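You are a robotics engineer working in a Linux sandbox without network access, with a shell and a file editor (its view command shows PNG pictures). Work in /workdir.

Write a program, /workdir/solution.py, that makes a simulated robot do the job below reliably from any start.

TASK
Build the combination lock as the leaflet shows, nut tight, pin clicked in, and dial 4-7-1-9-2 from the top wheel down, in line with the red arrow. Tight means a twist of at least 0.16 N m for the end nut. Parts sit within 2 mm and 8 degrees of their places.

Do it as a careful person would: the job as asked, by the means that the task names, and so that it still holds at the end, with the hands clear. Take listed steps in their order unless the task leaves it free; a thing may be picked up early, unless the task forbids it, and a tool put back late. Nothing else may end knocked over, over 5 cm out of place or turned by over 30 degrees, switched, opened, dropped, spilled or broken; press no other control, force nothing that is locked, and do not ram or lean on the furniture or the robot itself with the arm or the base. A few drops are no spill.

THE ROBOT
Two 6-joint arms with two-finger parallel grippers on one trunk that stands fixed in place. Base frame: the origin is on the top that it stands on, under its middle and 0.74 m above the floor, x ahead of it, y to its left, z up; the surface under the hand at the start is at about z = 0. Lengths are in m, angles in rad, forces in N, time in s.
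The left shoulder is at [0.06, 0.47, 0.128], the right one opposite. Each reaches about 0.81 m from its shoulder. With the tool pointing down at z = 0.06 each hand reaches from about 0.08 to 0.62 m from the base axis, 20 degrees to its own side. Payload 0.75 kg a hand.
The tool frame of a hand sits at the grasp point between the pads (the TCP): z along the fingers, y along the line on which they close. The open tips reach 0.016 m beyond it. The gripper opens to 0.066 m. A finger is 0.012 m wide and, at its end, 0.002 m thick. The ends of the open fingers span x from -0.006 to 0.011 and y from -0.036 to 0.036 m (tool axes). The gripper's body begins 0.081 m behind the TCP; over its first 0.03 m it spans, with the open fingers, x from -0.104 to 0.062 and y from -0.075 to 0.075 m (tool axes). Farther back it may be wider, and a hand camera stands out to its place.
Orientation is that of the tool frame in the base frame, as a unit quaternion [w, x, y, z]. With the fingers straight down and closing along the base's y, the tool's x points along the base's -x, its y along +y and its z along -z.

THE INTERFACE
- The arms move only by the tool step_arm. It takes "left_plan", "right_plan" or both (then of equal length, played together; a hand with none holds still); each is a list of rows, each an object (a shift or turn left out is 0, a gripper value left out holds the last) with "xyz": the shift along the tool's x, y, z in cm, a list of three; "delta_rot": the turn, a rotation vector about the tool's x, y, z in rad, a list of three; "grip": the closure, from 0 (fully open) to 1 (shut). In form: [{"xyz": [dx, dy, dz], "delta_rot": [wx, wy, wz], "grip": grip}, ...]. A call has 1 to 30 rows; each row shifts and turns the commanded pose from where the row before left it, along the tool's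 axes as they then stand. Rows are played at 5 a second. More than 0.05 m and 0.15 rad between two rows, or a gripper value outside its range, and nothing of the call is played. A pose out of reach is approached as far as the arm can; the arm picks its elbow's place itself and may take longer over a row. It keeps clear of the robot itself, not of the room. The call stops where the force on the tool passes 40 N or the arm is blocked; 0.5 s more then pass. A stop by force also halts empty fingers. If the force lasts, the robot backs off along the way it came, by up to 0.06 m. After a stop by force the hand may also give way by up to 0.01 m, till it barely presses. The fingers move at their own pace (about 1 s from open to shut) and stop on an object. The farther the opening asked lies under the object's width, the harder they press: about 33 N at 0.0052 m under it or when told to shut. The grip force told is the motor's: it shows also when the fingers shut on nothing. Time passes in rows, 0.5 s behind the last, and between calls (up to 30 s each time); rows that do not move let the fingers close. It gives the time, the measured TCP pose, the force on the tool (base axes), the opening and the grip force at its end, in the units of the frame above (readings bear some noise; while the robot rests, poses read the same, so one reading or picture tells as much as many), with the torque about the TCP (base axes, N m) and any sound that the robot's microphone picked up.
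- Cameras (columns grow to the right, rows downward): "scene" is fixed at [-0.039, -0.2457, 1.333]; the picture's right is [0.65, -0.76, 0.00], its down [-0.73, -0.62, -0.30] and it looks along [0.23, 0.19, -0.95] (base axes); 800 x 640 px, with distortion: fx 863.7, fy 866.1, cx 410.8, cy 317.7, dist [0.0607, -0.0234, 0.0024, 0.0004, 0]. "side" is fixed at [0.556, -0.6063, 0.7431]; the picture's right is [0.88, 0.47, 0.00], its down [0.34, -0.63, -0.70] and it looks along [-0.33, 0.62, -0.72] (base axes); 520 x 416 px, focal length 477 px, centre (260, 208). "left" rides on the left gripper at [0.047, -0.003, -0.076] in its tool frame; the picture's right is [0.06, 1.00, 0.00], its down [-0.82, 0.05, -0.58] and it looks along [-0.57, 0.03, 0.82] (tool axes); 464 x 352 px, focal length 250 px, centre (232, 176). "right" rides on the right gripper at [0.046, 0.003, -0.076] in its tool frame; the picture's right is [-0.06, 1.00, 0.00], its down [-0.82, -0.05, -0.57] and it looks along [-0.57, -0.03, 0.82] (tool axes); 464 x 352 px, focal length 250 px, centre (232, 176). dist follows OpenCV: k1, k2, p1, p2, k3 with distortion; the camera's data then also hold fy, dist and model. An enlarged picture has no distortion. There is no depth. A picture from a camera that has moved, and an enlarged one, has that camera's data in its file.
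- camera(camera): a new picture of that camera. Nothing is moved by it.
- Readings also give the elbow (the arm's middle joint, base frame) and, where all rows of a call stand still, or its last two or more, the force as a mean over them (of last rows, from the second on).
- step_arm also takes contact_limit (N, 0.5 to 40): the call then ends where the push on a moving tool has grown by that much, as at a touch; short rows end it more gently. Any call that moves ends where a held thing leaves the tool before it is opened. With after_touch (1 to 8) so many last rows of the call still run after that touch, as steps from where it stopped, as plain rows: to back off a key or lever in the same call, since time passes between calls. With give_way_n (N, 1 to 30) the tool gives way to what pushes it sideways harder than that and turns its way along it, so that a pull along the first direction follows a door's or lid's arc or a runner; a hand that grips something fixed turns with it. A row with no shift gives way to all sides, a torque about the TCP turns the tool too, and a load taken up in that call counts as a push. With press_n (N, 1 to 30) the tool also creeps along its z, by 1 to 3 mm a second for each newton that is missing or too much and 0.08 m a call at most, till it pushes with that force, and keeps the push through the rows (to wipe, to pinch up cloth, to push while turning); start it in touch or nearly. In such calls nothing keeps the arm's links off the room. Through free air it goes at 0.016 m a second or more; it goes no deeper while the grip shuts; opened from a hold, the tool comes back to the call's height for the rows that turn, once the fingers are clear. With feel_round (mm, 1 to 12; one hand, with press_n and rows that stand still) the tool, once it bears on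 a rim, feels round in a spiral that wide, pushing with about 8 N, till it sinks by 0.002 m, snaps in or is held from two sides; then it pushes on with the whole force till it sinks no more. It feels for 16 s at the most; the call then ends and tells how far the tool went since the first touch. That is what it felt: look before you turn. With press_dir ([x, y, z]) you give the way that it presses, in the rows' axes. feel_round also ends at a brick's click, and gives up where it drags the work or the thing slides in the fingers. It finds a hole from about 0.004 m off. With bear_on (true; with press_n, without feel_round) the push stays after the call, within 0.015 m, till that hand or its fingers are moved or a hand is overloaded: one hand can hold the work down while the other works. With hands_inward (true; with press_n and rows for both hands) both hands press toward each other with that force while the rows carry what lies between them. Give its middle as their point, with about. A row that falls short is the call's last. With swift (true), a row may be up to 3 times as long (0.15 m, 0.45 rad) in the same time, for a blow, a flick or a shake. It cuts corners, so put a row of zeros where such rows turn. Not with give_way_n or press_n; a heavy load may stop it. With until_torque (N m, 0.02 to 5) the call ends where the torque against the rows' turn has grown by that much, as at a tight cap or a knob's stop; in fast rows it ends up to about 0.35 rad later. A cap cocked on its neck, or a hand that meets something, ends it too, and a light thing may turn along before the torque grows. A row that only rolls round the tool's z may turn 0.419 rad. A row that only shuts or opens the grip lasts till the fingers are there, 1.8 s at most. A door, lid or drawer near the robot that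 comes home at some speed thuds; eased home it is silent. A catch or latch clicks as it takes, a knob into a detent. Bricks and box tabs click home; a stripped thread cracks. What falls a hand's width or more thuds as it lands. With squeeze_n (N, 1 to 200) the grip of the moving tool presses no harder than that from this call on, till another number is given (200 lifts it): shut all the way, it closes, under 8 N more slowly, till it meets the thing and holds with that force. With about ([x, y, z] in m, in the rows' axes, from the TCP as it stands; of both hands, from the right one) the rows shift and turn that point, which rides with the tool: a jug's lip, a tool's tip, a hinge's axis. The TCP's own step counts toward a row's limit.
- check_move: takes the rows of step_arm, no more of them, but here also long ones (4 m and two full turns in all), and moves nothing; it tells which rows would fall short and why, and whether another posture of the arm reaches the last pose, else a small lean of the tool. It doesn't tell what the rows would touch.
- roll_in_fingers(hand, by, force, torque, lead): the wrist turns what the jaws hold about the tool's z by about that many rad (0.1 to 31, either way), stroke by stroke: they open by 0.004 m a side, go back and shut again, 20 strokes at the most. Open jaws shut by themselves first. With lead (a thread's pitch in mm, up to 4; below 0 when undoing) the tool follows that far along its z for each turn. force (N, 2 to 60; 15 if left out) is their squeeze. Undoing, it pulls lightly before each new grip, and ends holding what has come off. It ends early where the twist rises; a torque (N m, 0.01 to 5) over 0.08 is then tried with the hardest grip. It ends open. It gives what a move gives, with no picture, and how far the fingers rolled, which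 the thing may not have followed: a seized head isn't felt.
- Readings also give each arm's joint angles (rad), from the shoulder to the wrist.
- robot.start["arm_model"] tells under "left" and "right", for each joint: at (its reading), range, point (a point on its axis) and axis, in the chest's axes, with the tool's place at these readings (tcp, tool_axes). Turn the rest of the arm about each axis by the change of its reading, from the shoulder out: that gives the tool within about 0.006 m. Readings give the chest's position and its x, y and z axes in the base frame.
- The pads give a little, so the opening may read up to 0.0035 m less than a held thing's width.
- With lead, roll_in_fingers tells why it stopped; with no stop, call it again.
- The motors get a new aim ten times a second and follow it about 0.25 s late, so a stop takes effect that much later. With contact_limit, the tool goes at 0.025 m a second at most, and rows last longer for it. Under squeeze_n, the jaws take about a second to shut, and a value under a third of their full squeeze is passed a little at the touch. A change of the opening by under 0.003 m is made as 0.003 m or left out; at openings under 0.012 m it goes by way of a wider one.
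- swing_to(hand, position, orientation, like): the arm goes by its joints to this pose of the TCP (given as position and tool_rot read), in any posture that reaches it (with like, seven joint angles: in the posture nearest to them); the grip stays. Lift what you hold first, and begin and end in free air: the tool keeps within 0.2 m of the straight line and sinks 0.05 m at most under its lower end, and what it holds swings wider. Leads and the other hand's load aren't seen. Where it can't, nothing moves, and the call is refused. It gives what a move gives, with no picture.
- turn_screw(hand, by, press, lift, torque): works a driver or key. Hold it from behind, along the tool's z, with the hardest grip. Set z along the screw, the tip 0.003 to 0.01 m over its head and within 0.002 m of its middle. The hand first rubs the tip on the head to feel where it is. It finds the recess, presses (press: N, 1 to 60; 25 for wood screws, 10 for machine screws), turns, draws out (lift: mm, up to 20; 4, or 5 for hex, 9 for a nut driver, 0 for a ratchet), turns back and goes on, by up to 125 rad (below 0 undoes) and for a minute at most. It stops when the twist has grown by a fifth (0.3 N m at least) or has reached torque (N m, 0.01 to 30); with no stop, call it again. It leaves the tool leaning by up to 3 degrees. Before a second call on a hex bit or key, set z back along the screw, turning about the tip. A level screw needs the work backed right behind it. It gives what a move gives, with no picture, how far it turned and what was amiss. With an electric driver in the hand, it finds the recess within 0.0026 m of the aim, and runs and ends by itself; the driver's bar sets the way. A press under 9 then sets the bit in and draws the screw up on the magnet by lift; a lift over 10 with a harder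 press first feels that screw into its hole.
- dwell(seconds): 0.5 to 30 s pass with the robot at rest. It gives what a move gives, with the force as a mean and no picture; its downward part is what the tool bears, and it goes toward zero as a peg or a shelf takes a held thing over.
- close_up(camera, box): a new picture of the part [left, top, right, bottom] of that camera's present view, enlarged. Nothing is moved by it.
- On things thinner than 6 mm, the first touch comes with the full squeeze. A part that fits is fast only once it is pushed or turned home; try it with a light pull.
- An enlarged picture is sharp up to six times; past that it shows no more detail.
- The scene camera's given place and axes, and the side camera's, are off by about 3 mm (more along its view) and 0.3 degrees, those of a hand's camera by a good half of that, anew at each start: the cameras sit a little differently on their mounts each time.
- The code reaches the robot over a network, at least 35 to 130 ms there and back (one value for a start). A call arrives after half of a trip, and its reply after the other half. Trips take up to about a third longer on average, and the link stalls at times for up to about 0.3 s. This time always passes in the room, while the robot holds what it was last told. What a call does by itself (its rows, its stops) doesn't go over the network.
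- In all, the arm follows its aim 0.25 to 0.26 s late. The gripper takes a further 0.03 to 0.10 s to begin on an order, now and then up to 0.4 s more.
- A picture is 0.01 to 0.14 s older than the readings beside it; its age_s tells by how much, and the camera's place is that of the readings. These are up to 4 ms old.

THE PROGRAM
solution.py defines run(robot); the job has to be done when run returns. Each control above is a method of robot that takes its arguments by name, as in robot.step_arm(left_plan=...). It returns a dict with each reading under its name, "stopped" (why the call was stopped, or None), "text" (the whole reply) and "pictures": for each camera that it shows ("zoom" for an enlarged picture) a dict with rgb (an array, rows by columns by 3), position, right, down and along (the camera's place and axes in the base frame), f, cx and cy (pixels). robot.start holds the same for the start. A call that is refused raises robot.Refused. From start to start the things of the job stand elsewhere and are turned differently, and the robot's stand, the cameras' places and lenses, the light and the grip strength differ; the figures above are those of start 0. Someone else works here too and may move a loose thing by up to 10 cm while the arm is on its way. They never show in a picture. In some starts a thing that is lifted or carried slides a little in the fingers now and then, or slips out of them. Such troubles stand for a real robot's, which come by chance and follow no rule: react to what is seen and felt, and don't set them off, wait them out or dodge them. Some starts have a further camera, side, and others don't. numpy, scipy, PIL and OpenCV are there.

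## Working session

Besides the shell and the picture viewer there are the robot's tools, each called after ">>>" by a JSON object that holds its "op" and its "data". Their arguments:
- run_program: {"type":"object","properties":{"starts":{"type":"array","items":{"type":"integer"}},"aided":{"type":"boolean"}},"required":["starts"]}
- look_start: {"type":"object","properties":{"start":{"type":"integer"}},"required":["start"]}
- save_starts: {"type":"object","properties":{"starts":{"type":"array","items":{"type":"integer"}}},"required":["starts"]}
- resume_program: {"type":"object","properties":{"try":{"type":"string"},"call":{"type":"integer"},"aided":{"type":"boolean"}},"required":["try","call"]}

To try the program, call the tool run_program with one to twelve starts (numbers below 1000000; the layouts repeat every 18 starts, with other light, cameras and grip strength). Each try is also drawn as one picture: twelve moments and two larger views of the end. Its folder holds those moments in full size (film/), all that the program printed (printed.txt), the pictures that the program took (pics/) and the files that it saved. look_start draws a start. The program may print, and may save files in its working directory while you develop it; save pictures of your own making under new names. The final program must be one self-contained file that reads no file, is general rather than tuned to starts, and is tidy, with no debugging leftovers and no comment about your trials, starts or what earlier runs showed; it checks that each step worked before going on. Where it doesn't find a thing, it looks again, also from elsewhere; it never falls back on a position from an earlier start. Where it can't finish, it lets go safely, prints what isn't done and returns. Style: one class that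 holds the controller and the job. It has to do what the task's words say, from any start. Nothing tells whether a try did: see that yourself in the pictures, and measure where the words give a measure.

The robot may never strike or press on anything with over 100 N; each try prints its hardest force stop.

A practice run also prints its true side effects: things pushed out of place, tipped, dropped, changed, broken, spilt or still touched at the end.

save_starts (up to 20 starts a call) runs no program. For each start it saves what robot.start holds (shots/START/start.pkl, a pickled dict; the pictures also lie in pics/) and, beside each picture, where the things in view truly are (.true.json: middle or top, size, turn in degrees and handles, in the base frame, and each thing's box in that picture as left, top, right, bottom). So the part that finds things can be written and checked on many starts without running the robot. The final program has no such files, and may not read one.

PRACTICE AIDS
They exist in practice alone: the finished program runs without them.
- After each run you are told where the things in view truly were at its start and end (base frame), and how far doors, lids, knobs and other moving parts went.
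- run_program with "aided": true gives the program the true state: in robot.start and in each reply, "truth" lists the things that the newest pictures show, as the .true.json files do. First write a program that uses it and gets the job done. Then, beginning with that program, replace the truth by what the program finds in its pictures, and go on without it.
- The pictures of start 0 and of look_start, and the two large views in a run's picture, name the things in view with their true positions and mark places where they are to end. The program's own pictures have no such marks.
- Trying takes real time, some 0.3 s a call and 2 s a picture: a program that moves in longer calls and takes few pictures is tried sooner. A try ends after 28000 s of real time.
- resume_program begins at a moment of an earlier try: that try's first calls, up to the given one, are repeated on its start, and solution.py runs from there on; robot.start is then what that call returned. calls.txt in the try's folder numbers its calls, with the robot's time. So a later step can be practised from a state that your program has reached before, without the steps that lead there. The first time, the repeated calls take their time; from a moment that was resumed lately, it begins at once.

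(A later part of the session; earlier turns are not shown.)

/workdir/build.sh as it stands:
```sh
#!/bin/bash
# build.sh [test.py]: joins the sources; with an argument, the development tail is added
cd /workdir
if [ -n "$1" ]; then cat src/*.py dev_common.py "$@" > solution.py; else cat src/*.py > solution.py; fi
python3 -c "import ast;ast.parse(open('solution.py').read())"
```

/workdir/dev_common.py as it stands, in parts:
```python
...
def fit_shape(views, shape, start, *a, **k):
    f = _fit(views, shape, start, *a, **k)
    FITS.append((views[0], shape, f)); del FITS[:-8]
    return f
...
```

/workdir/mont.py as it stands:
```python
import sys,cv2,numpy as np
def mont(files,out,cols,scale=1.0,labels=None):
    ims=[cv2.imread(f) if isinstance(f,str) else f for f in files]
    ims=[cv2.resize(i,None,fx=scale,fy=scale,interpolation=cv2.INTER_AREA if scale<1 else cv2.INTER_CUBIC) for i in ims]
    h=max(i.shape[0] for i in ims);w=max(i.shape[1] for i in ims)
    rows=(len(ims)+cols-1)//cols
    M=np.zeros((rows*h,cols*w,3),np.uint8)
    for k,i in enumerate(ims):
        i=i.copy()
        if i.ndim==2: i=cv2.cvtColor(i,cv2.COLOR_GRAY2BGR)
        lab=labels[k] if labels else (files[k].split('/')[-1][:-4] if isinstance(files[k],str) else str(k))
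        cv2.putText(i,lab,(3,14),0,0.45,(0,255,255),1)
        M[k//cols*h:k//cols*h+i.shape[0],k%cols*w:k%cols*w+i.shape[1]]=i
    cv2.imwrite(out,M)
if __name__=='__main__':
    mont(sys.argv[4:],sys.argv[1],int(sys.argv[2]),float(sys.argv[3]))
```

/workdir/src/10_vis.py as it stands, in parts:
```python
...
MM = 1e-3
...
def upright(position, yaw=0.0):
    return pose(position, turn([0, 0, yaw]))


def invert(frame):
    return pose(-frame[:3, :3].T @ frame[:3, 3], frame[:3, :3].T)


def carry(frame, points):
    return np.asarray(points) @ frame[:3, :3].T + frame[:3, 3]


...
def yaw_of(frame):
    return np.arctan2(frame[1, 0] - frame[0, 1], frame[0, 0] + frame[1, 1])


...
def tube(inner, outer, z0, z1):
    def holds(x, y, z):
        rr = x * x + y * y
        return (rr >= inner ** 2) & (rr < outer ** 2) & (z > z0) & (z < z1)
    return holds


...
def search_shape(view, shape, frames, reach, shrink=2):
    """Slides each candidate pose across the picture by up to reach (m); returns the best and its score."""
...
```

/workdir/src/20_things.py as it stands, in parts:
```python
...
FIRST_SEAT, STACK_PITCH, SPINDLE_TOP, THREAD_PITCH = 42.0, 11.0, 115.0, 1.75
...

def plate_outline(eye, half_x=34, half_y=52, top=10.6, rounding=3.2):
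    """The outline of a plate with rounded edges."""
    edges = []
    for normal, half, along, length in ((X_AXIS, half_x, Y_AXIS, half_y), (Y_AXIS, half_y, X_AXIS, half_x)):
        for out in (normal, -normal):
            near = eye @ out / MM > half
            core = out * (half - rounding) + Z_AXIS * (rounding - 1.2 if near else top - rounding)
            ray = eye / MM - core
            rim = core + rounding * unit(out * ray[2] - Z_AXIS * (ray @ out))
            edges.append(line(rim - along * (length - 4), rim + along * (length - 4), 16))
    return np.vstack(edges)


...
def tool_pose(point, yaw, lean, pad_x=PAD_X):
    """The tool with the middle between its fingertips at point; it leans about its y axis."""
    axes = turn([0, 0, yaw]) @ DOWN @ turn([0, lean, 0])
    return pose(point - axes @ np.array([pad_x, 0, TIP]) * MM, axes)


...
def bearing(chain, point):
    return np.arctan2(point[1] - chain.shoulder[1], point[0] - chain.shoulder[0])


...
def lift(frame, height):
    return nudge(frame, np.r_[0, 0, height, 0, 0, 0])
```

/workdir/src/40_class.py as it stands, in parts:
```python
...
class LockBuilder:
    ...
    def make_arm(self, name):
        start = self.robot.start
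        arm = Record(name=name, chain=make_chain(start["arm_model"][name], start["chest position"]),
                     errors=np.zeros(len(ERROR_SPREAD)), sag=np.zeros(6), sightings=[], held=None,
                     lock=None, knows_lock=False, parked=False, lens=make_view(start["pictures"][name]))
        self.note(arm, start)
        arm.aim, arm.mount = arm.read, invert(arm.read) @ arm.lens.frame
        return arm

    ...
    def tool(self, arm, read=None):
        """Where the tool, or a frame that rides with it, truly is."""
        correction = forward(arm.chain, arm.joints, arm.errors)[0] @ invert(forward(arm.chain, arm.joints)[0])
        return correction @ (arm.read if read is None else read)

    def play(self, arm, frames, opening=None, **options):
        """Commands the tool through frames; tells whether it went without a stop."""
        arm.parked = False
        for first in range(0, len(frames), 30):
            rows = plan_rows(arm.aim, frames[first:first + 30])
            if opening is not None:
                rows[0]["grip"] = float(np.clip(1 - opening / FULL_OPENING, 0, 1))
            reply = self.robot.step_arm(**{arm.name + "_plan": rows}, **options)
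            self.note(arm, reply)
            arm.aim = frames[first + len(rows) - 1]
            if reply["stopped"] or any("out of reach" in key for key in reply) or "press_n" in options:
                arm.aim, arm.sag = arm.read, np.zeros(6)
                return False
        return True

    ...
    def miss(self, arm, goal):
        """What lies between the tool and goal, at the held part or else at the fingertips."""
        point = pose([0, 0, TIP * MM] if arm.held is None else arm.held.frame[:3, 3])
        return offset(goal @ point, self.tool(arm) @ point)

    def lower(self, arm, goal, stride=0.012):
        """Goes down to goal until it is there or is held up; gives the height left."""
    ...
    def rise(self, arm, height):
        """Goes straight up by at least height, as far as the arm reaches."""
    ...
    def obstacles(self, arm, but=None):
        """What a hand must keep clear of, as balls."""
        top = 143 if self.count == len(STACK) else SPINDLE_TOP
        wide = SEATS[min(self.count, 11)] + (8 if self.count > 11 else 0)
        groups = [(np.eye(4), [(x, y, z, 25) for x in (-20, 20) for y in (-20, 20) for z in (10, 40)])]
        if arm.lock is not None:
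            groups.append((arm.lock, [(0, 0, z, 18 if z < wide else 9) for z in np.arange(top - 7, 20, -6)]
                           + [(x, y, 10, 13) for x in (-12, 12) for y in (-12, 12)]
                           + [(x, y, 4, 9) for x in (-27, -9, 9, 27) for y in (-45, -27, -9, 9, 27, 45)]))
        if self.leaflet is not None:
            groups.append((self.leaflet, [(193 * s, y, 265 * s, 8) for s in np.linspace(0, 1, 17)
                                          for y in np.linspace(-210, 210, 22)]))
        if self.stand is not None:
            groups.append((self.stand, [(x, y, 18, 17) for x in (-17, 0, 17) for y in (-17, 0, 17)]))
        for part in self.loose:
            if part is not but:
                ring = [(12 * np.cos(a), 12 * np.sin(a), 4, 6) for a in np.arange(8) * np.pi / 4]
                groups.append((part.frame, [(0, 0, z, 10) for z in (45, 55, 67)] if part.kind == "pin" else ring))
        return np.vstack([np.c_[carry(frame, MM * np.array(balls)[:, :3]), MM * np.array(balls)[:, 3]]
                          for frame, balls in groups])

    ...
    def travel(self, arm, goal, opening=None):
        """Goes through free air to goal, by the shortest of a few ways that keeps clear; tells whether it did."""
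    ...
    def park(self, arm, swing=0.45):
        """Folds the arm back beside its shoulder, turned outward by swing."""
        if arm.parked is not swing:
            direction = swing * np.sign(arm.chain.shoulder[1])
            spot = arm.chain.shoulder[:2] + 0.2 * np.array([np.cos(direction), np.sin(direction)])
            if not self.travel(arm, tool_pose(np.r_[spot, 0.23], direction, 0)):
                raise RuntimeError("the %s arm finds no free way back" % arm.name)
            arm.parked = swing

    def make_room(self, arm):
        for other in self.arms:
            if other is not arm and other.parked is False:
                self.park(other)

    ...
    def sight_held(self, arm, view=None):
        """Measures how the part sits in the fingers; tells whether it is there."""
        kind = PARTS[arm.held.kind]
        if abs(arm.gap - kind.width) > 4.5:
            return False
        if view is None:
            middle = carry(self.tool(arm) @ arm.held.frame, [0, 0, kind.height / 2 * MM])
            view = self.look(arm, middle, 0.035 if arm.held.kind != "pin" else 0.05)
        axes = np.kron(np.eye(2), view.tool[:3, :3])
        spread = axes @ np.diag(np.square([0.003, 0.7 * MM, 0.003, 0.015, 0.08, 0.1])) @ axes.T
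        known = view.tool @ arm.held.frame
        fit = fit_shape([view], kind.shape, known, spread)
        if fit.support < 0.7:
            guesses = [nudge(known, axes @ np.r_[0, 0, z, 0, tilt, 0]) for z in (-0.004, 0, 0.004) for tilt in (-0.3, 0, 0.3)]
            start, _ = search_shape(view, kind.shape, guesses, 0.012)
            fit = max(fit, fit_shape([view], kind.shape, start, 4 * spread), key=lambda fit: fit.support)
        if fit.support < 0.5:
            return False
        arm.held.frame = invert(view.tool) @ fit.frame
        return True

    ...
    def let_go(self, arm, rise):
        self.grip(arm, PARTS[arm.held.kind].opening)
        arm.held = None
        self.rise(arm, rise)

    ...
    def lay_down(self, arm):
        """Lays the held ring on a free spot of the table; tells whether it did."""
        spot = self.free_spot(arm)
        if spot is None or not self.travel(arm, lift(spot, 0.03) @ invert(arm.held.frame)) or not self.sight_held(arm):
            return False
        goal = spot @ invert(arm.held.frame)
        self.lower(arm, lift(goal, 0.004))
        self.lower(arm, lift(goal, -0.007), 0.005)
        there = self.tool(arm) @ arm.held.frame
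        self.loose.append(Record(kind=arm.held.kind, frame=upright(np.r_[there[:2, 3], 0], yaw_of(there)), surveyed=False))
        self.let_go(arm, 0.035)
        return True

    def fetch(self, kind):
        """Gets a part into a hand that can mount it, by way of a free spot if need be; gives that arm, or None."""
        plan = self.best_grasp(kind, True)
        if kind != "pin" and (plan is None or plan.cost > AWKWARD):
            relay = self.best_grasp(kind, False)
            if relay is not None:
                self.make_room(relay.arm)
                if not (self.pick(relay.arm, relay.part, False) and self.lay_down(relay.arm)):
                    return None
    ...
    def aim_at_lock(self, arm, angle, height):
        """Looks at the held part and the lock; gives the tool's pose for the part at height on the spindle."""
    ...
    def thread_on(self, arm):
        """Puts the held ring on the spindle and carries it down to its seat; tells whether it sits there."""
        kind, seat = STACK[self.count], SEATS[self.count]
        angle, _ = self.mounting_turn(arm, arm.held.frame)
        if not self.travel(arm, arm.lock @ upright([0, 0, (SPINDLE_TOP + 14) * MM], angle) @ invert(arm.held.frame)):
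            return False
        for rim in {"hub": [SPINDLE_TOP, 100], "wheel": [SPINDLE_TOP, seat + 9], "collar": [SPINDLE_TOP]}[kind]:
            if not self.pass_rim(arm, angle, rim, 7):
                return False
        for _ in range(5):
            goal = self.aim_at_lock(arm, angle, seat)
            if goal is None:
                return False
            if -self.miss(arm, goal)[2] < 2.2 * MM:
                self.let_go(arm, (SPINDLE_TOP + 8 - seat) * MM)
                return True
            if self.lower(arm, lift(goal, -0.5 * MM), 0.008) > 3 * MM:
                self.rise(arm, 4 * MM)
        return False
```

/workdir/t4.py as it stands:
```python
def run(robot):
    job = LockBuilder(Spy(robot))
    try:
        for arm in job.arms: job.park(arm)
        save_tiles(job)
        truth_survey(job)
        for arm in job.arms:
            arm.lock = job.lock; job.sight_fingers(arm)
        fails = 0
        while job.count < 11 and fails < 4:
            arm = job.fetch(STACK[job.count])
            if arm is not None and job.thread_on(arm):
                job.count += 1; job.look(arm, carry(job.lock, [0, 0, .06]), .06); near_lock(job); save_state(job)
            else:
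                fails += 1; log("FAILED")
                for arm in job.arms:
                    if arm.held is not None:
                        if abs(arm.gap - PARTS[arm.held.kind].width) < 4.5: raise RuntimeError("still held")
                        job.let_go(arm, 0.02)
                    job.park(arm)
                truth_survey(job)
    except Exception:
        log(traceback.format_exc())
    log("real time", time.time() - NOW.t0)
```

```bash
cd /workdir && for s in 3 1 0 5; do echo == $s; tail -32 runs/014_start$s/log.txt | cut -c1-170 | grep -v "^ *File\|^    "; done | head -120
```

```text
== 3
  48.9 c062    settle -> True 
  48.9 c062    lower right [321.9 -128.7 109.7] 0.0050
  50.1 c063     steer -> True z 114.3 miss [-0.1 -0.5  0.6  0.1 -0.2  0.3] sag [ -2 -13   4   6  -5  -4] F [-0.5 -0.3  2.4] gap 20.9
  51.1 c064     steer -> True z 111.3 miss [-1.1 -0.5 -1.6 -0.2  0.2  0.3] sag [ -2 -13   8   7  -6  -4] F [2.3 1.7 1.9] gap 20.9
  51.9 c065     steer -> True z 107.9 miss [-0.3 -0.   1.8 -0.2  0.3  0.3] sag [ -2 -13   4   8  -1  -4] F [3.5 5.6 1.3] gap 20.9
  51.9 c065    lower -> -0.0018 
  51.9 c065   pass_rim -> True 
  51.9 c067   sight_held -> True sup 0.63/121 0.63/121 d014 held [ 2.21  0.17 16.48] gap 20.9 axis [2.9 1.2] yaw -137.9
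  51.9 c067   sight_lock -> [319.9 -130.1 -0.2] sup 0.93/126 0.94/126 d015 res [ 0.19 -0.06  0.28 -0.05 -0.15 -0.02] local [-0.15  0.06 -0.21  0.04  0.07  0.01]
  51.9 c067   lower right [322.6 -128.5 57.6] 0.0080
  53.4 c068    steer -> True z 98.9 miss [ 0.3 -0.1  0.7  0.3 -0.1 -0.1] sag [ -3 -16   5   8  -4  -5] F [-6.7 -6.2 -1.8] gap 20.9
  54.3 c069    steer -> True z 91.6 miss [-0.  -0.2 -0.7  0.2  0.1 -0.1] sag [ -3 -17   8   8  -6  -5] F [-0.4  0.7  2.7] gap 20.9
  55.5 c070    steer -> True z 84.6 miss [ 0.2  0.4 -1.   0.2  0.1  0. ] sag [ -3 -15   9   8  -9  -5] F [-0.4  0.   3.4] gap 20.9
  56.7 c071    steer -> True z 77.5 miss [ 0.9 -0.3 -0.8 -0.2  0.1 -0.2] sag [ -3 -13   7   7  -7  -5] F [-0.1  0.4  3.3] gap 20.9
  57.9 c072    steer -> True z 69.8 miss [ 0.  -0.3 -0.3 -0.1  0.1 -0.3] sag [ -3 -13   6   5  -6  -5] F [0.1 1.2 2.8] gap 20.9
  59.2 c073    steer -> True z 62.8 miss [ 0.3 -0.2 -1.  -0.1  0.  -0.3] sag [ -3 -12   7   5  -8  -5] F [-0.2  1.5  3.2] gap 20.9
  60.1 c074    steer -> True z 59.6 miss [ 0.5 -0.4 -2.  -0.1  0.1 -0.3] sag [ -3 -10   7   3 -10  -5] F [0.2 2.4 6.5] gap 20.9
  61.1 c075    steer -> True z 59.6 miss [-0.4 -0.2 -2.  -0.   0.4 -0.5] sag [ -3  -8   7   5 -10  -5] F [-2.5 -1.9  6.5] gap 20.9
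  62.0 c076    steer -> True z 59.6 miss [-0.3 -0.2 -2.  -0.   0.4 -0.5] sag [ -3  -6   7   6 -10  -5] F [-4.2 -3.8  7.3] gap 20.9
  62.7 c077    steer -> True z 59.6 miss [-0.3 -0.3 -1.9 -0.   0.4 -0.5] sag [ -3  -4   7   5 -10  -5] F [-3.6 -4.2  8.2] gap 20.9
  62.7 c077   lower -> 0.0019 
  62.7 c079   sight_held -> False sup 0.46/121 0.45/120 d016 held [ 2.21  0.17 16.48] gap 20.9 axis [2.9 1.2] yaw -137.9
  62.7 c079  thread_on -> False 
  62.7 c079  FAILED
  62.7 c079  park left
  62.7 c079  Traceback (most recent call last):
RuntimeError: still held

  62.7 c079  real time 81.61770844459534
== 1
  72.7 c086   lower left [321.2 116.6 56.9] 0.0080
  74.1 c087    steer -> True z 105.2 miss [-0.7  1.5 -6.5  0.4  0.5 -0.2] sag [-6 -4  9  3 -7  2] F [ 4.9 -6.4  4.4] gap 20.9
  74.1 c087   lower -> 0.0483 
  74.9 c088   steer -> True z 110.3 miss [ 1.  -1.7  2.  -0.1 -0.1  0.2] sag [-6 -7 -2  2  1  4] F [-0.2  0.7 -5.3] gap 20.9
  74.9 c090   sight_held -> True sup 0.55/123 0.55/121 d020 held [ 3.48 -0.29 17.32] gap 20.9 axis [-0.5  1.8] yaw -57.6
  74.9 c090   sight_lock -> [318.9 120.0 0.1] sup 0.87/122 0.84/122 d021 res [-0.06  0.02 -0.12  0.07 -0.25  0.03] local [ 0.11 -0.02  0.06 -0.04  0.09 -0.01]
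  74.9 c090   lower left [320.6 117.1 58.9] 0.0080
  76.4 c091    steer -> True z 107.6 miss [-0.9  1.4 -4.9  0.4  0.2 -0.8] sag [-5 -5  4  2 -5 -1] F [ 5.  -7.4  2.6] gap 20.9
  76.4 c091   lower -> 0.0486 
  77.2 c092   steer -> True z 114.6 miss [ 0.6 -1.3 -0.1 -0.1  0.1  0.1] sag [-6 -7 -4  2  0  4] F [-0.6  0.6 -4.5] gap 20.9
  77.2 c094   sight_held -> True sup 0.63/124 0.70/124 d022 held [ 3.34 -0.27 17.29] gap 20.9 axis [1.2 0.2] yaw -57.7
  77.2 c094   sight_lock -> [318.5 120.0 -0.1] sup 0.81/128 0.80/128 d023 res [ 0.37 -0.08  0.16 -0.05 -0.37  0.05] local [-0.29  0.05 -0.1  -0.02  0.16 -0.  ]
  77.2 c094   lower left [320.8 117.0 58.6] 0.0080
  78.8 c095    steer -> True z 106.9 miss [-1.  -0.3 -0.2  0.3 -0.1 -0.4] sag [-4 -7 -2  0 -1  4] F [-7.7  7.6 -2.3] gap 20.9
  80.0 c096    steer -> True z 100.8 miss [-1.4  1.3 -1.9  0.5 -0.1 -0.3] sag [-4 -7  2  1 -2  4] F [ 0.6 -2.2  3.8] gap 20.9
  81.3 c097    steer -> True z 92.9 miss [-1.4  1.6 -0.1  0.4 -0.2 -0.4] sag [-4 -9  4  1 -1  4] F [ 2.1 -0.4  3.9] gap 20.9
  82.5 c098    steer -> True z 85.1 miss [-0.4  0.5 -0.2  0.4 -0.2 -0.4] sag [-4 -9  5  1  0  4] F [ 0.8 -1.2  3.5] gap 20.9
  83.7 c099    steer -> True z 77.9 miss [ 0.3  0.3 -0.8  0.4 -0.5 -0.5] sag [-4 -8  4  1 -1  4] F [ 1.6 -1.6  3.6] gap 20.9
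  85.0 c100    steer -> True z 71.2 miss [-0.3 -0.4 -1.3  0.4 -0.1 -0.4] sag [-4 -5  3  2  1  4] F [ 1.  -1.5  2.8] gap 20.9
  86.2 c101    steer -> True z 63.3 miss [-0.   0.4 -0.1  0.2 -0.4 -0.5] sag [-4 -6  5  1 -1  4] F [-0.3  0.3  3.2] gap 20.9
  87.2 c102    steer -> True z 59.6 miss [ 0.2  0.3 -1.   0.3 -0.4 -0.6] sag [-4 -6  6  0 -2  4] F [ 2.8 -3.6  8.3] gap 20.9
  87.2 c102   lower -> 0.0010 
  87.2 c104   sight_held -> False sup 0.45/122 0.47/122 d024 held [ 3.34 -0.27 17.29] gap 20.9 axis [1.2 0.2] yaw -57.7
  87.2 c104  thread_on -> False 
  87.2 c104  FAILED
  87.2 c104  Traceback (most recent call last):
RuntimeError: still held

  87.2 c104  real time 104.08365797996521
== 0
 121.5 c140    settle -> True 
 121.5 c140    lower right [366.5 -31.4 122.5]
 122.5 c141     steer -> True z 122.2 miss [-1.3  0.9  0.3  0.7  0.3 -0.3] sag [  0 -14  12   1 -10   0] F [-4.1 -6.9 -0.6] gap 21.0
 122.5 c141    lower -> -0.0003 
 122.5 c141    settle right [366.5 -31.4 119.0] 0.0007 4
 123.3 c142     steer -> True z 122.7 miss [ 0.6  0.  -0.5  0.5 -0.1 -0.2] sag [  0 -14  13   0 -12   0] F [-2.9 -5.  -1.7] gap 21.0
 123.3 c142    settle -> True 
 123.3 c142    lower right [366.5 -31.4 112.0] 0.0050
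 124.5 c143     steer -> True z 118.7 miss [-0.4 -0.5 -1.   0.   0.2 -0.3] sag [  0 -14  14   0 -13   0] F [2.9 4.6 2.7] gap 21.0
 125.7 c144     steer -> True z 113.0 miss [ 0.3  1.5  0.7  0.6  0.  -0.3] sag [  0 -12  11   0 -11   0] F [ 0.1 -0.4  2.6] gap 21.0
 125.7 c144    lower -> 0.0010 
 125.7 c144   pass_rim -> True 
 125.7 c146   sight_held -> True sup 0.67/114 0.68/114 d032 held [ 3.74 -0.02 18.82] gap 21.0 axis [-20.2  -0.7] yaw 46.6
 125.7 c146   sight_lock -> [369.9 -29.7 0.0] sup 0.85/104 0.85/104 d033 res [-0.07  0.11 -0.06  0.04  0.01  0.08] local [ 0.07 -0.1   0.05 -0.03  0.01 -0.02]
 125.7 c146   lower right [367.5 -31.7 71.5] 0.0080
 127.2 c147    steer -> True z 104.9 miss [-0.1  0.4  0.3  0.1 -0.1  0. ] sag [  0 -12  11  -1 -12   1] F [1.4 0.4 4.2] gap 21.0
 128.4 c148    steer -> True z 95.7 miss [ 0.4  0.4  1.2  0.1 -0.3 -0. ] sag [  0 -12  10  -1 -11   1] F [0.  0.  3.7] gap 21.0
 129.6 c149    steer -> True z 88.0 miss [ 0.4  0.9 -0.3  0.2 -0.  -0.3] sag [  0 -10   6   0 -10   1] F [0.7 1.8 3.3] gap 21.0
 130.8 c150    steer -> True z 79.7 miss [ 0.5  0.6  0.3 -0.  -0.1 -0.2] sag [ 0 -9  3  0 -8  3] F [0.2 0.9 2.9] gap 21.0
 132.0 c151    steer -> True z 73.1 miss [ 0.5  0.5 -1.4  0.  -0.2 -0. ] sag [  0  -8   3  -1 -11   4] F [-2.  -2.5  5. ] gap 21.0
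 132.0 c151   lower -> 0.0016 
 132.0 c153   sight_held -> False sup 0.48/112 0.45/130 d034 held [ 3.74 -0.02 18.82] gap 21.0 axis [-20.2  -0.7] yaw 46.6
 132.0 c153  thread_on -> False 
 132.0 c153  FAILED
 132.0 c153  park left
 132.0 c153  Traceback (most recent call last):
RuntimeError: still held

 132.0 c153  real time 163.53693342208862
== 5
   0.0 c000  park left
   3.7 c002   travel -> True z 244.1 miss [1.5 0.6 1.4 1.  0.6 0.4] sag [ 17   6  -7 -15   2  22] F [5.  1.8 3.5] gap 66.0
   3.7 c002  park right
   6.3 c004       !! step_arm {'stopped': 'stopped in row 10 (right hand): the arm was blocked; the commanded pose is now the measured one', 'stopped in row 10 (right han
   6.3 c004   travel -> False z 281.1 miss [-139.6 -341.5  -35.6   -1.5   -2.4  -28.4] sag [0 0 0 0 0 0] F [-7.4 -4.4 -5.3] gap 66.0
   6.3 c004  Traceback (most recent call last):
RuntimeError: the right arm finds no free way back

   6.3 c004  real time 4.577840089797974
```

```bash
cd /workdir && ls runs/014_start5 runs/014_start5/film; cat runs/014_start5/calls.txt | cut -c1-400; python3 mont.py v/m.png 2 0.8 shots/5/pics/000_scene.png $(ls runs/014_start5/film/* | tail -1); python3 - <<'E'
import pickle,numpy as np
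np.set_printoptions(precision=3,suppress=True,linewidth=200)
for s in range(18):
    st=pickle.load(open(f'/workdir/shots/{s}/start.pkl','rb'))
    print(s,st['left_position'],st['right_position'],np.array(st['right_joint angles']),st['pictures']['scene']['position'])
E
```

```text
runs/014_start5:
calls.txt
film
film.png
log.txt
pics
printed.txt
solution.py

runs/014_start5/film:
00_0s.png
01_0s.png
02_0s.png
03_6s.png
04_6s.png
05_6s.png
06_6s.png
07_6s.png
08_6s.png
09_6s.png
10_6s.png
11_6s.png
1 0.1 s check_move
2 3.7 s step_arm
3 3.9 s check_move
4 6.3 s step_arm
0 [0.3374, 0.1048, 0.2395] [0.2897, -0.2028, 0.2759] [0.86  0.    0.    1.412 0.002 1.749 0.853] [-0.039 -0.246  1.333]
1 [0.3041, 0.1804, 0.2401] [0.3278, -0.1283, 0.24] [0.906 0.283 0.    1.154 0.003 1.726 0.894] [-0.076 -0.045  1.337]
2 [0.3147, 0.1619, 0.2403] [0.338, -0.0956, 0.239] [0.932 0.424 0.    0.941 0.    1.801 0.922] [-0.038  0.01   1.037]
3 [0.2869, 0.0242, 0.2387] [0.2777, -0.3135, 0.3254] [ 0.621 -0.241  0.     1.503  0.002  1.899  0.62 ] [ 0.503 -0.45   1.014]
4 [0.287, 0.0158, 0.2387] [0.353, -0.3785, 0.3055] [ 0.302 -0.133  0.     1.463  0.     1.831  0.298] [ 0.044 -0.157  1.029]
5 [0.3545, 0.222, 0.2409] [0.3457, -0.063, 0.2388] [0.958 0.595 0.    0.653 0.002 1.918 0.949] [-0.145  0.26   0.997]
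6 [0.3397, 0.0959, 0.2391] [0.3075, -0.1739, 0.2406] [0.874 0.105 0.    1.4   0.    1.658 0.867] [ 0.348 -0.     1.435]
7 [0.3238, 0.141, 0.2401] [0.3005, -0.1861, 0.2632] [0.866 0.063 0.    1.375 0.003 1.723 0.86 ] [-0.055 -0.122  1.026]
8 [0.3957, 0.4705, 0.2627] [0.3162, -0.3331, 0.2695] [ 0.49  -0.208  0.     1.66   0.     1.71   0.487] [-0.132  0.326  1.119]
9 [0.2807, 0.0667, 0.276] [0.3136, -0.1631, 0.2801] [ 0.881  0.173  0.     1.175 -0.002  1.817  0.873] [0.008 0.067 1.042]
10 [0.2652, 0.1161, 0.2923] [0.3198, -0.1482, 0.2625] [0.89  0.216 0.    1.173 0.003 1.772 0.881] [ 0.497 -0.215  1.064]
11 [0.3332, 0.1156, 0.2395] [0.3184, -0.1506, 0.2399] [0.89  0.195 0.    1.278 0.002 1.691 0.883] [0.013 0.185 1.041]
12 [0.3937, 0.4716, 0.201] [0.2579, -0.3301, 0.355] [ 0.616 -0.288  0.     1.44   0.     2.009  0.613] [-0.273 -0.068  1.478]
13 [0.3477, 0.0598, 0.2386] [0.3131, -0.1616, 0.2402] [0.883 0.154 0.    1.335 0.002 1.677 0.876] [0.016 0.23  1.027]
14 [0.2875, 0.0157, 0.239] [0.3282, -0.3202, 0.2883] [ 0.508 -0.143  0.     1.531  0.002  1.773  0.506] [-0.194 -0.096  1.372]
15 [0.2759, 0.2228, 0.3096] [0.3439, -0.0698, 0.2388] [0.953 0.552 0.    0.728 0.002 1.887 0.941] [-0.14   0.019  1.05 ]
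16 [0.3068, 0.1763, 0.2407] [0.3163, -0.1539, 0.2403] [0.888 0.182 0.    1.297 0.002 1.686 0.88 ] [-0.03  -0.094  1.036]
17 [0.3227, 0.2675, 0.2938] [0.2851, -0.0254, 0.2388] [1.101 0.602 0.    0.639 0.002 1.923 1.089] [0.005 0.217 1.034]
```

View /workdir/v/m.png

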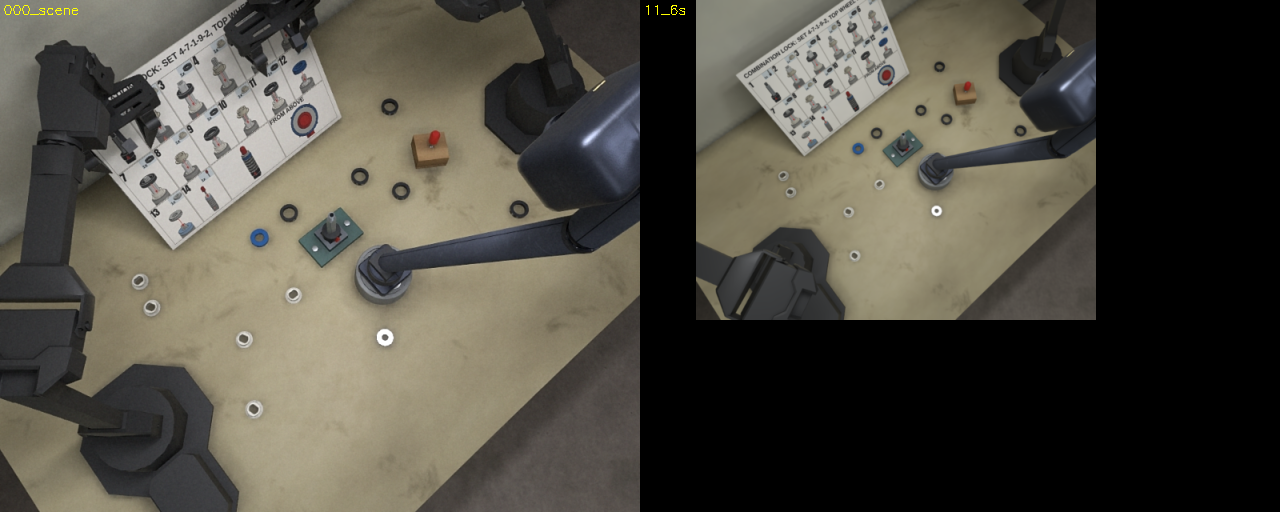

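```bash
cd /workdir && python3 - <<'E'
p='src/40_class.py';s=open(p).read()
s=s.replace('''                                          for y in np.linspace(-210, 210, 22)]))
''','''                                          for y in np.linspace(-210, 210, 22)]))
            groups.append((upright(carry(self.leaflet, [0.185, 0, 0]), yaw_of(self.lock)), [(5e4, 0, 0, 5e4)]))
''')
s=s.replace('"""What a hand must keep clear of, as balls."""','"""What a hand must keep clear of, as balls; the wall that the leaflet leans on is a huge one."""')
a=s.index('        if arm.parked is not swing:');b=s.index('    def make_room')
s=s[:a]+'''        if arm.parked == swing:
            return
        directions = [swing * np.sign(arm.chain.shoulder[1])]
        if self.leaflet is None:
            directions.insert(0, bearing(arm.chain, arm.read[:3, 3]))
        for direction in directions:
            spot = arm.chain.shoulder[:2] + 0.2 * np.array([np.cos(direction), np.sin(direction)])
            if not self.travel(arm, tool_pose(np.r_[spot, 0.23], direction, 0)):
                raise RuntimeError("the %s arm finds no free way back" % arm.name)
        arm.parked = swing

'''+s[b:]
s=s.replace("parked=False","parked=None").replace("arm.parked = False","arm.parked = None").replace("other.parked is False","other.parked is None")
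s=s.replace('''        known = view.tool @ arm.held.frame
        fit = fit_shape([view], kind.shape, known, spread)
''','''        known, shape = view.tool @ arm.held.frame, kind.shape
        place = carry(invert(arm.lock), known[:3, 3]) / MM
        if np.hypot(*place[:2]) < 8:
            shape = threaded(shape, place[2])
        fit = fit_shape([view], shape, known, spread)
''')
s=s.replace('''            start, _ = search_shape(view, kind.shape, guesses, 0.012)
            fit = max(fit, fit_shape([view], kind.shape, start, 4 * spread), key=lambda fit: fit.support)''','''            start, _ = search_shape(view, shape, guesses, 0.012)
            other = fit_shape([view], shape, start, 4 * spread)
            fit = other if other.support > fit.support + 0.05 else fit''')
a=s.index('        for _ in range(5):\n            goal = self.aim_at_lock(arm, angle, seat)')
s=s[:a]+'''        here = self.tool(arm)
        goal = lift(here, seat * MM - (here @ arm.held.frame)[2, 3])
        for _ in range(5):
            self.lower(arm, goal, 0.008)
            goal = self.aim_at_lock(arm, angle, seat)
            if goal is None:
                return False
            if -self.miss(arm, goal)[2] < 2.5 * MM:
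                self.let_go(arm, (SPINDLE_TOP + 8 - seat) * MM)
                return True
            self.rise(arm, 4 * MM)
        return False
'''
open(p,'w').write(s)
p='src/20_things.py';s=open(p).read()
s=s.replace('''def plate_outline(''','''def threaded(shape, height):
    """A ring's shape where the spindle, with the ring at height on it, hides some of it."""
    spindle = [tube(0, 5.9, -height, SPINDLE_TOP - height), tube(0, 8, -height, 98 - height)]
    return lambda eye: (shape(eye)[0], shape(eye)[1] + spindle)


def plate_outline(''')
open(p,'w').write(s)
E
./build.sh t4.py
```

```text
(no output)
```

>>> {"op": "run_program", "data": {"starts": [3,1,5], "aided": true}}

```text
start 3: the program ran to its end; ended at 506 s after 502 calls; force stops 0; side effects: none; picture: runs/015_start3/film.png
truly, at the start (base frame, m): wheel hub middle [0.399, 0.168, 0.006], turned 69.0 degrees; number wheel middle [0.272, -0.544, 0.004], turned -40.0 degrees; wheel hub middle [0.379, 0.018, 0.006], turned -96.0 degrees; number wheel middle [0.403, -0.456, 0.004], turned -36.0 degrees; wheel hub middle [0.253, -0.013, 0.006], turned -84.0 degrees; number wheel middle [0.331, -0.468, 0.004], turned -56.0 degrees; wheel hub middle [0.406, 0.073, 0.006], turned -74.0 degrees; number wheel middle [0.417, -0.042, 0.004], turned 140.0 degrees; wheel hub middle [0.515, 0.128, 0.006], turned -107.0 degrees; number wheel middle [0.415, -0.219, 0.004], turned 36.0 degrees; thrust collar middle [0.246, -0.139, 0.004], turned 8.0 degrees; end nut middle [0.342, 0.085, 0.005], turned -44.0 degrees; locking pin middle [0.381, -0.346, 0.044], turned -77.0 degrees; combination lock body middle [0.318, -0.13, 0.063], turned -90.0 degrees; pin stand middle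 [0.381, -0.346, 0.017], turned -77.0 degrees; combination lock leaflet middle [0.574, -0.145, 0.133], turned -88.0 degrees
truly, at the end (base frame, m): wheel hub middle [0.32, -0.13, 0.08], turned 90.0 degrees; number wheel middle [0.32, -0.13, 0.059], turned 16.0 degrees; wheel hub middle [0.32, -0.13, 0.058], turned -92.0 degrees; number wheel middle [0.32, -0.13, 0.081], turned 0.0 degrees; wheel hub middle [0.32, -0.13, 0.047], turned -92.0 degrees; number wheel middle [0.32, -0.13, 0.048], turned -14.0 degrees; wheel hub middle [0.32, -0.13, 0.069], turned -90.0 degrees; number wheel middle [0.32, -0.129, 0.092], turned 135.0 degrees; wheel hub middle [0.32, -0.13, 0.091], turned -92.0 degrees; number wheel middle [0.32, -0.129, 0.07], turned 45.0 degrees; thrust collar middle [0.32, -0.13, 0.101], turned -104.0 degrees; end nut middle [0.342, 0.085, 0.005], turned -44.0 degrees; locking pin middle [0.381, -0.346, 0.044], turned -77.0 degrees; combination lock body middle [0.318, -0.13, 0.063], turned -90.0 degrees; combination lock leaflet middle [0.574, -0.145, 0.133], turned -88.0 degrees; pin stand middle [0.381, -0.346, 0.017], turned -77.0 degrees

start 1: the program ran to its end; ended at 231 s after 257 calls; force stops 0; side effects: com wheel4 is still touched; picture: runs/015_start1/film.png
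truly, at the start (base frame, m): wheel hub middle [0.194, 0.034, 0.006], turned -9.0 degrees; number wheel middle [0.146, 0.095, 0.004], turned 43.0 degrees; wheel hub middle [0.503, 0.388, 0.006], turned 142.0 degrees; number wheel middle [0.237, 0.119, 0.004], turned 125.0 degrees; wheel hub middle [0.44, 0.122, 0.006], turned 160.0 degrees; number wheel middle [0.436, 0.026, 0.004], turned -63.0 degrees; wheel hub middle [0.356, 0.018, 0.006], turned -70.0 degrees; number wheel middle [0.249, -0.162, 0.004], turned 12.0 degrees; wheel hub middle [0.278, 0.506, 0.006], turned 160.0 degrees; number wheel middle [0.256, -0.037, 0.004], turned -51.0 degrees; thrust collar middle [0.235, 0.179, 0.004], turned 7.0 degrees; end nut middle [0.239, 0.372, 0.005], turned 124.0 degrees; locking pin middle [0.36, -0.088, 0.044], turned -79.0 degrees; combination lock body middle [0.317, 0.12, 0.063], turned -90.0 degrees; pin stand middle [0.36, -0.088, 0.017], turned -79.0 degrees; combination lock leaflet middle [0.587, 0.068, 0.133], turned -93.0 degrees
truly, at the end (base frame, m): wheel hub middle [0.194, 0.034, 0.006], turned -9.0 degrees; number wheel middle [0.319, 0.12, 0.048], turned 71.0 degrees; wheel hub middle [0.319, 0.12, 0.059], turned 91.0 degrees; number wheel middle [0.237, 0.119, 0.004], turned 125.0 degrees; wheel hub middle [0.44, 0.122, 0.006], turned 160.0 degrees; number wheel middle [0.436, 0.026, 0.004], turned -63.0 degrees; wheel hub middle [0.356, 0.018, 0.006], turned -70.0 degrees; number wheel middle [0.249, -0.162, 0.004], turned 12.0 degrees; wheel hub middle [0.319, 0.12, 0.048], turned 90.0 degrees; number wheel middle [0.321, 0.119, 0.071], turned -31.0 degrees; thrust collar middle [0.235, 0.179, 0.004], turned 7.0 degrees; end nut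 middle [0.239, 0.372, 0.005], turned 124.0 degrees; locking pin middle [0.36, -0.088, 0.044], turned -79.0 degrees; combination lock body middle [0.318, 0.12, 0.063], turned -90.0 degrees; pin stand middle [0.36, -0.088, 0.017], turned -79.0 degrees; combination lock leaflet middle [0.587, 0.068, 0.133], turned -93.0 degrees

start 5: the program ran to its end; ended at 515 s after 479 calls; force stops 0; side effects: none; picture: runs/015_start5/film.png
truly, at the start (base frame, m): wheel hub middle [0.074, 0.26, 0.006], turned 26.0 degrees; number wheel middle [0.178, -0.103, 0.004], turned 30.0 degrees; wheel hub middle [0.225, 0.351, 0.006], turned 28.0 degrees; number wheel middle [0.255, -0.251, 0.004], turned 156.0 degrees; wheel hub middle [-0.031, 0.319, 0.006], turned 15.0 degrees; number wheel middle [-0.068, -0.287, 0.004], turned -5.0 degrees; wheel hub middle [0.279, 0.339, 0.006], turned 92.0 degrees; number wheel middle [0.104, -0.143, 0.004], turned 168.0 degrees; wheel hub middle [0.079, 0.144, 0.006], turned 89.0 degrees; number wheel middle [0.208, 0.05, 0.004], turned 12.0 degrees; thrust collar middle [0.205, 0.123, 0.004], turned 120.0 degrees; end nut middle [-0.085, 0.07, 0.005], turned -99.0 degrees; locking pin middle [0.128, -0.239, 0.044], turned -123.0 degrees; combination lock leaflet middle [0.39, 0.051, 0.133], turned -89.0 degrees; combination lock body middle [0.118, 0.02, 0.063], turned -90.0 degrees; pin stand middle [0.128, -0.239, 0.017], turned -123.0 degrees
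truly, at the end (base frame, m): number wheel middle [0.119, 0.02, 0.092], turned 69.0 degrees; wheel hub middle [0.12, 0.02, 0.091], turned -90.0 degrees; number wheel middle [0.12, 0.02, 0.048], turned 180.0 degrees; number wheel middle [0.12, 0.02, 0.07], turned -58.0 degrees; number wheel middle [0.12, 0.02, 0.059], turned 150.0 degrees; number wheel middle [0.119, 0.02, 0.081], turned 12.0 degrees; thrust collar middle [0.205, 0.123, 0.004], turned 120.0 degrees; end nut middle [-0.085, 0.07, 0.005], turned -99.0 degrees; locking pin middle [0.128, -0.239, 0.044], turned -123.0 degrees; pin stand middle [0.128, -0.239, 0.017], turned -123.0 degrees
```

```bash
cd /workdir && for s in 3 1 5; do echo == $s; grep -E "FAILED|Error|!!|-> False|-> None $|pass_rim|STATE|real time|check_move|best_grasp" runs/015_start$s/log.txt | grep -v "settle ->\|pass_rim -> True\|pass_rim [lr]" | cut -c1-150; done; tail -50 runs/015_start1/log.txt | cut -c1-170
```

```text
== 3
  13.5 c030   best_grasp -> cost 0.01 right [253.0 -13.0 0.0] lean 0.00
  68.8 c082  STATE saved 1 82
  68.8 c082   best_grasp -> cost 0.00 right [331.0 -468.0 0.0] lean 0.00
 107.9 c123  STATE saved 2 123
 107.9 c123   best_grasp -> cost 0.38 right [379.0 18.0 0.0] lean 0.17
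 139.2 c156  STATE saved 3 156
 139.2 c156   best_grasp -> cost 0.00 right [272.0 -544.0 0.0] lean 0.00
 173.4 c190  STATE saved 4 190
 173.4 c190   best_grasp -> cost 1.74 right [406.0 73.0 0.0] lean 0.35
 173.4 c190   best_grasp -> cost 0.20 left [406.0 73.0 0.0] lean 0.35
 205.5 c219   best_grasp -> cost 0.01 right [321.0 -2.1 0.0] lean 0.00
 247.8 c258  STATE saved 5 258
 247.8 c258   best_grasp -> cost 0.01 right [415.0 -219.0 0.0] lean 0.00
 278.6 c293  STATE saved 6 293
 278.6 c293   best_grasp -> None 
 278.6 c293   best_grasp -> cost 0.20 left [399.0 168.0 0.0] lean 0.35
 307.3 c316   best_grasp -> cost 0.07 right [319.9 -1.6 0.0] lean 0.00
 344.3 c349  STATE saved 7 349
 344.3 c349   best_grasp -> cost 0.01 right [403.0 -456.0 0.0] lean 0.00
 375.2 c381  STATE saved 8 381
 375.2 c381   best_grasp -> None 
 375.2 c381   best_grasp -> cost 0.20 left [515.0 128.0 0.0] lean 0.35
 405.6 c404   best_grasp -> cost 0.07 right [320.4 -1.0 0.0] lean 0.00
 442.0 c437  STATE saved 9 437
 442.0 c437   best_grasp -> cost 0.34 right [417.0 -42.0 0.0] lean 0.17
 468.0 c467  STATE saved 10 467
 468.0 c467   best_grasp -> cost 0.34 right [246.0 -139.0 0.0] lean 0.00
 505.6 c502  STATE saved 11 502
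 505.6 c502  real time 705.0717051029205
== 1
  14.0 c030   best_grasp -> cost 0.01 left [278.0 506.0 0.0] lean 0.00
 100.5 c114  STATE saved 1 114
 100.5 c114   best_grasp -> cost 0.00 left [146.0 95.0 0.0] lean 0.00
 143.4 c162  STATE saved 2 162
 143.4 c162   best_grasp -> cost 0.01 left [503.0 388.0 0.0] lean 0.00
 187.6 c206  STATE saved 3 206
 187.6 c206   best_grasp -> cost 0.01 left [256.0 -37.0 0.0] lean 0.00
 230.9 c257  thread_on -> False 
 230.9 c257  FAILED
    if abs(arm.gap - PARTS[arm.held.kind].width) < 4.5: raise RuntimeError("still held")
RuntimeError: still held
 230.9 c257  real time 314.4719591140747
== 5
  13.4 c030   best_grasp -> cost 0.02 left [-31.0 319.0 0.0] lean 0.00
  70.7 c081  STATE saved 1 81
  70.7 c081   best_grasp -> cost 0.01 right [255.0 -251.0 0.0] lean 0.00
 133.6 c135  STATE saved 2 135
 133.6 c135   best_grasp -> cost 0.05 left [74.0 260.0 0.0] lean 0.00
 184.1 c180  STATE saved 3 180
 184.1 c180   best_grasp -> cost 0.01 right [104.0 -143.0 0.0] lean 0.00
 226.0 c218  STATE saved 4 218
 226.0 c218   best_grasp -> cost 0.11 left [79.0 144.0 0.0] lean 0.00
 279.5 c271  STATE saved 5 271
 279.5 c271   best_grasp -> cost 0.01 right [-68.0 -287.0 0.0] lean 0.00
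 302.8 c287       check_move: right hand would fall short: row 7, 8, 9, 10, 11, 12, 13, 14 (row 7: the arm would meet the robot's body; short by 0.028
 302.8 c288       check_move: right hand would fall short: row 9, 10, 11, 12, 13, 14, 15, 16, 17 (row 9: the arm would meet the robot's body; short by
 325.8 c313  STATE saved 6 313
 325.8 c313   best_grasp -> cost 0.19 left [279.0 339.0 0.0] lean 0.00
 365.9 c350  STATE saved 7 350
 365.9 c350   best_grasp -> cost 0.01 right [208.0 50.0 0.0] lean 0.00
 402.9 c384  STATE saved 8 384
 402.9 c384   best_grasp -> cost 0.16 left [225.0 351.0 0.0] lean 0.00
 440.1 c418  STATE saved 9 418
 440.1 c418   best_grasp -> cost 0.01 right [178.0 -103.0 0.0] lean 0.00
 465.1 c434       !! step_arm {'stopped': 'stopped in row 8 (right hand): the held thing left the tool; the commanded pose is now the measured one', '
 465.1 c434   travel -> False z 144.7 miss [-30.4  45.9  -0.2   0.4  -0.2  -0. ] sag [0 0 0 0 0 0] F [-0.5 -1.  -0.4] gap 0.0
 465.1 c434  thread_on -> False 
 465.1 c434  FAILED
 475.0 c441   best_grasp -> cost 0.01 left [159.0 -60.0 0.0] lean 0.00
 499.5 c462         !! step_arm {'stopped': 'stopped in row 2 (left hand): the held thing left the tool; the commanded pose is now the measured one', 
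 499.5 c462     steer -> False z 118.2 miss [0.6 0.7 0.9 0.3 0.2 0.5] sag [0 0 0 0 0 0] F [-0.7  1.2 -0.6] gap 10.6
 504.2 c468    sight_held -> False sup 0.93/92 0.94/92 d095 held [ 1.29  0.02 18.75] gap 10.6 axis [ 1.2 -0. ] yaw -37.7
 504.2 c468   pass_rim -> False 
 504.2 c468  thread_on -> False 
 504.2 c468  FAILED
 514.2 c475   best_grasp -> None 
 514.2 c475   best_grasp -> None 
 514.2 c475  FAILED
 514.2 c477   best_grasp -> None 
 514.2 c477   best_grasp -> None 
 514.2 c477  FAILED
 514.2 c479  real time 746.7995371818542
 214.1 c233     steer -> True z 98.9 miss [ 0.5  0.  -0.7  0.3 -0.   0.4] sag [-3 -6  4  3 -2 -7] F [ 0.6 -1.1  4. ] gap 32.5
 215.3 c234     steer -> True z 87.1 miss [-0.1 -0.7 -0.3  0.2  0.1  0.6] sag [-3 -4  1  3  1 -4] F [ 1.  -0.6  4. ] gap 32.5
 216.2 c235     steer -> True z 82.7 miss [-0.2 -0.3  0.2 -0.1 -0.1 -0. ] sag [-3 -4  1  4  0 -4] F [-1.2  2.2  1.5] gap 32.5
 216.2 c235    lower -> -0.0002 
 216.2 c235    settle left [319.8 119.7 79.4] 0.0007 4
 216.2 c235    settle -> True 
 216.2 c235    lower left [319.8 119.7 72.4] 0.0050
 217.5 c236     steer -> True z 77.6 miss [-0.   0.1  0.  -0.2 -0.2 -0.1] sag [-3 -6  3  4 -2 -4] F [ 1.6 -0.8  3.3] gap 32.5
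 218.7 c237     steer -> True z 71.1 miss [ 0.5 -0.2  1.5  0.2 -0.1 -0.1] sag [-3 -6  1  4  0 -4] F [ 1.3 -2.6  3.6] gap 32.5
 218.7 c237    lower -> -0.0012 
 218.7 c237   pass_rim -> True 
 218.7 c237   lower left [319.4 120.0 70.2] 0.0080
 218.7 c237   lower -> 0.0009 
 218.7 c239   sight_held -> True sup 0.66/71 0.73/66 d050 held [-1.69  0.12 10.96] gap 32.5 axis [18.5 -1.8] yaw 67.9
 218.7 c239   sight_lock -> [319.2 119.5 0.0] sup 0.81/145 0.79/145 d051 res [-0.    0.51 -0.08  0.17 -0.02  0.  ] local [ 0.01 -0.46  0.02 -0.11  0.05 -0.02]
 219.9 c240   steer -> True z 75.4 miss [ 1.2 -1.8  2.6  0.1  0.  -0.1] sag [-3 -5 -4  4  4 -4] F [-1.  -0.9 -5.1] gap 32.5
 219.9 c240   lower left [320.6 118.2 65.9] 0.0080
 221.2 c241    steer -> True z 71.9 miss [-2.   1.  -4.6  0.8  0.2 -0.1] sag [-1  0 -3  2  6 -2] F [-7.7  8.2  4.9] gap 32.5
 221.2 c241   lower -> 0.0060 
 221.2 c243   sight_held -> True sup 0.80/69 d052 held [-1.59 -0.08 12.69] gap 32.5 axis [19.2 -2.3] yaw 66.6
 221.2 c243   sight_lock -> [319.1 120.2 -0.1] sup 0.79/89 0.83/87 d053 res [ 0.24 -0.24  0.25  0.08 -0.61 -0.02] local [-0.08  0.24 -0.09 -0.1   0.3   0.08]
 222.6 c244   steer -> True z 77.3 miss [ 0.4  0.4  1.3  0.2  0.  -0. ] sag [-3 -7 -3  4  4 -4] F [-1.   1.3 -5.2] gap 32.5
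 222.6 c244   lower left [321.6 118.5 67.4] 0.0080
 223.8 c245    steer -> True z 72.8 miss [-0.9  1.5 -3.5  0.7 -0.1  0.2] sag [-3 -6  0  2  2 -2] F [-7.7  7.2  3.2] gap 32.5
 224.8 c246    steer -> True z 72.7 miss [-1.   1.6 -5.3  0.6 -0.1  0.3] sag [-3 -3  6  1 -2 -2] F [-2.4  2.2  9.6] gap 32.5
 224.8 c246   lower -> 0.0053 
 224.8 c248   sight_held -> True sup 0.83/69 d054 held [-1.74 -0.24 13.17] gap 32.5 axis [18.7 -1.4] yaw 68.9
 224.8 c248   sight_lock -> [319.2 120.0 -0.2] sup 0.95/76 0.95/76 d055 res [-0.02  0.04  0.25 -0.01  0.03  0.07] local [ 0.03 -0.05 -0.19 -0.01 -0.04 -0.04]
 226.1 c249   steer -> True z 75.7 miss [ 0.5 -0.1  3.9 -0.1 -0.2  0.1] sag [-3 -9 -1  2  4 -2] F [-0.5  1.3 -4.9] gap 32.5
 226.1 c249   lower left [321.3 118.2 67.8] 0.0080
 227.3 c250    steer -> True z 72.5 miss [-1.3  1.8 -4.7  0.2  0.2 -0.1] sag [-2 -8  6  2 -1 -3] F [ 6.5 -7.3  2. ] gap 32.5
 227.3 c250   lower -> 0.0047 
 227.3 c252   sight_held -> True sup 0.87/65 d056 held [-1.37 -0.26 12.51] gap 32.5 axis [18.4 -0.9] yaw 70.0
 227.3 c252   sight_lock -> [319.1 120.2 -0.1] sup 0.89/82 0.91/82 d057 res [ 0.09 -0.17  0.19 -0.12  0.01  0.05] local [-0.06  0.14 -0.09  0.06 -0.01 -0.01]
 228.5 c253   steer -> True z 79.0 miss [ 0.4 -0.1  0.4 -0.  -0.   0.1] sag [ -3 -11   0   2   2  -2] F [-1.2  0.8 -4.7] gap 32.5
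 228.5 c253   lower left [321.2 118.3 67.2] 0.0080
 229.7 c254    steer -> True z 75.6 miss [-1.6  2.6 -4.5  0.5  0.2  0. ] sag [ -3 -11   8   2  -3  -1] F [ 5.6 -7.9  6.7] gap 32.5
 229.7 c254   lower -> 0.0084 
 229.7 c256   sight_held -> True sup 0.76/68 d058 held [-1.41 -0.21 12.61] gap 32.5 axis [18.  -1.1] yaw 69.6
 229.7 c256   sight_lock -> [319.1 120.1 0.0] sup 0.95/72 0.94/75 d059 res [ 0.07 -0.1  -0.01  0.11  0.3  -0.03] local [-0.08  0.07  0.04 -0.04  0.01  0.02]
 230.9 c257   steer -> True z 81.1 miss [ 0.1  0.4  1.7 -0.  -0.1 -0.1] sag [ -3 -13   0   2   2  -2] F [-0.9  0.3 -5.6] gap 32.5
 230.9 c257  thread_on -> False 
 230.9 c257  FAILED
 230.9 c257  Traceback (most recent call last):
  File "solution.py", line 1200, in run
    if abs(arm.gap - PARTS[arm.held.kind].width) < 4.5: raise RuntimeError("still held")
                                                        ^^^^^^^^^^^^^^^^^^^^^^^^^^^^^^^^
RuntimeError: still held

 230.9 c257  real time 314.4719591140747
```

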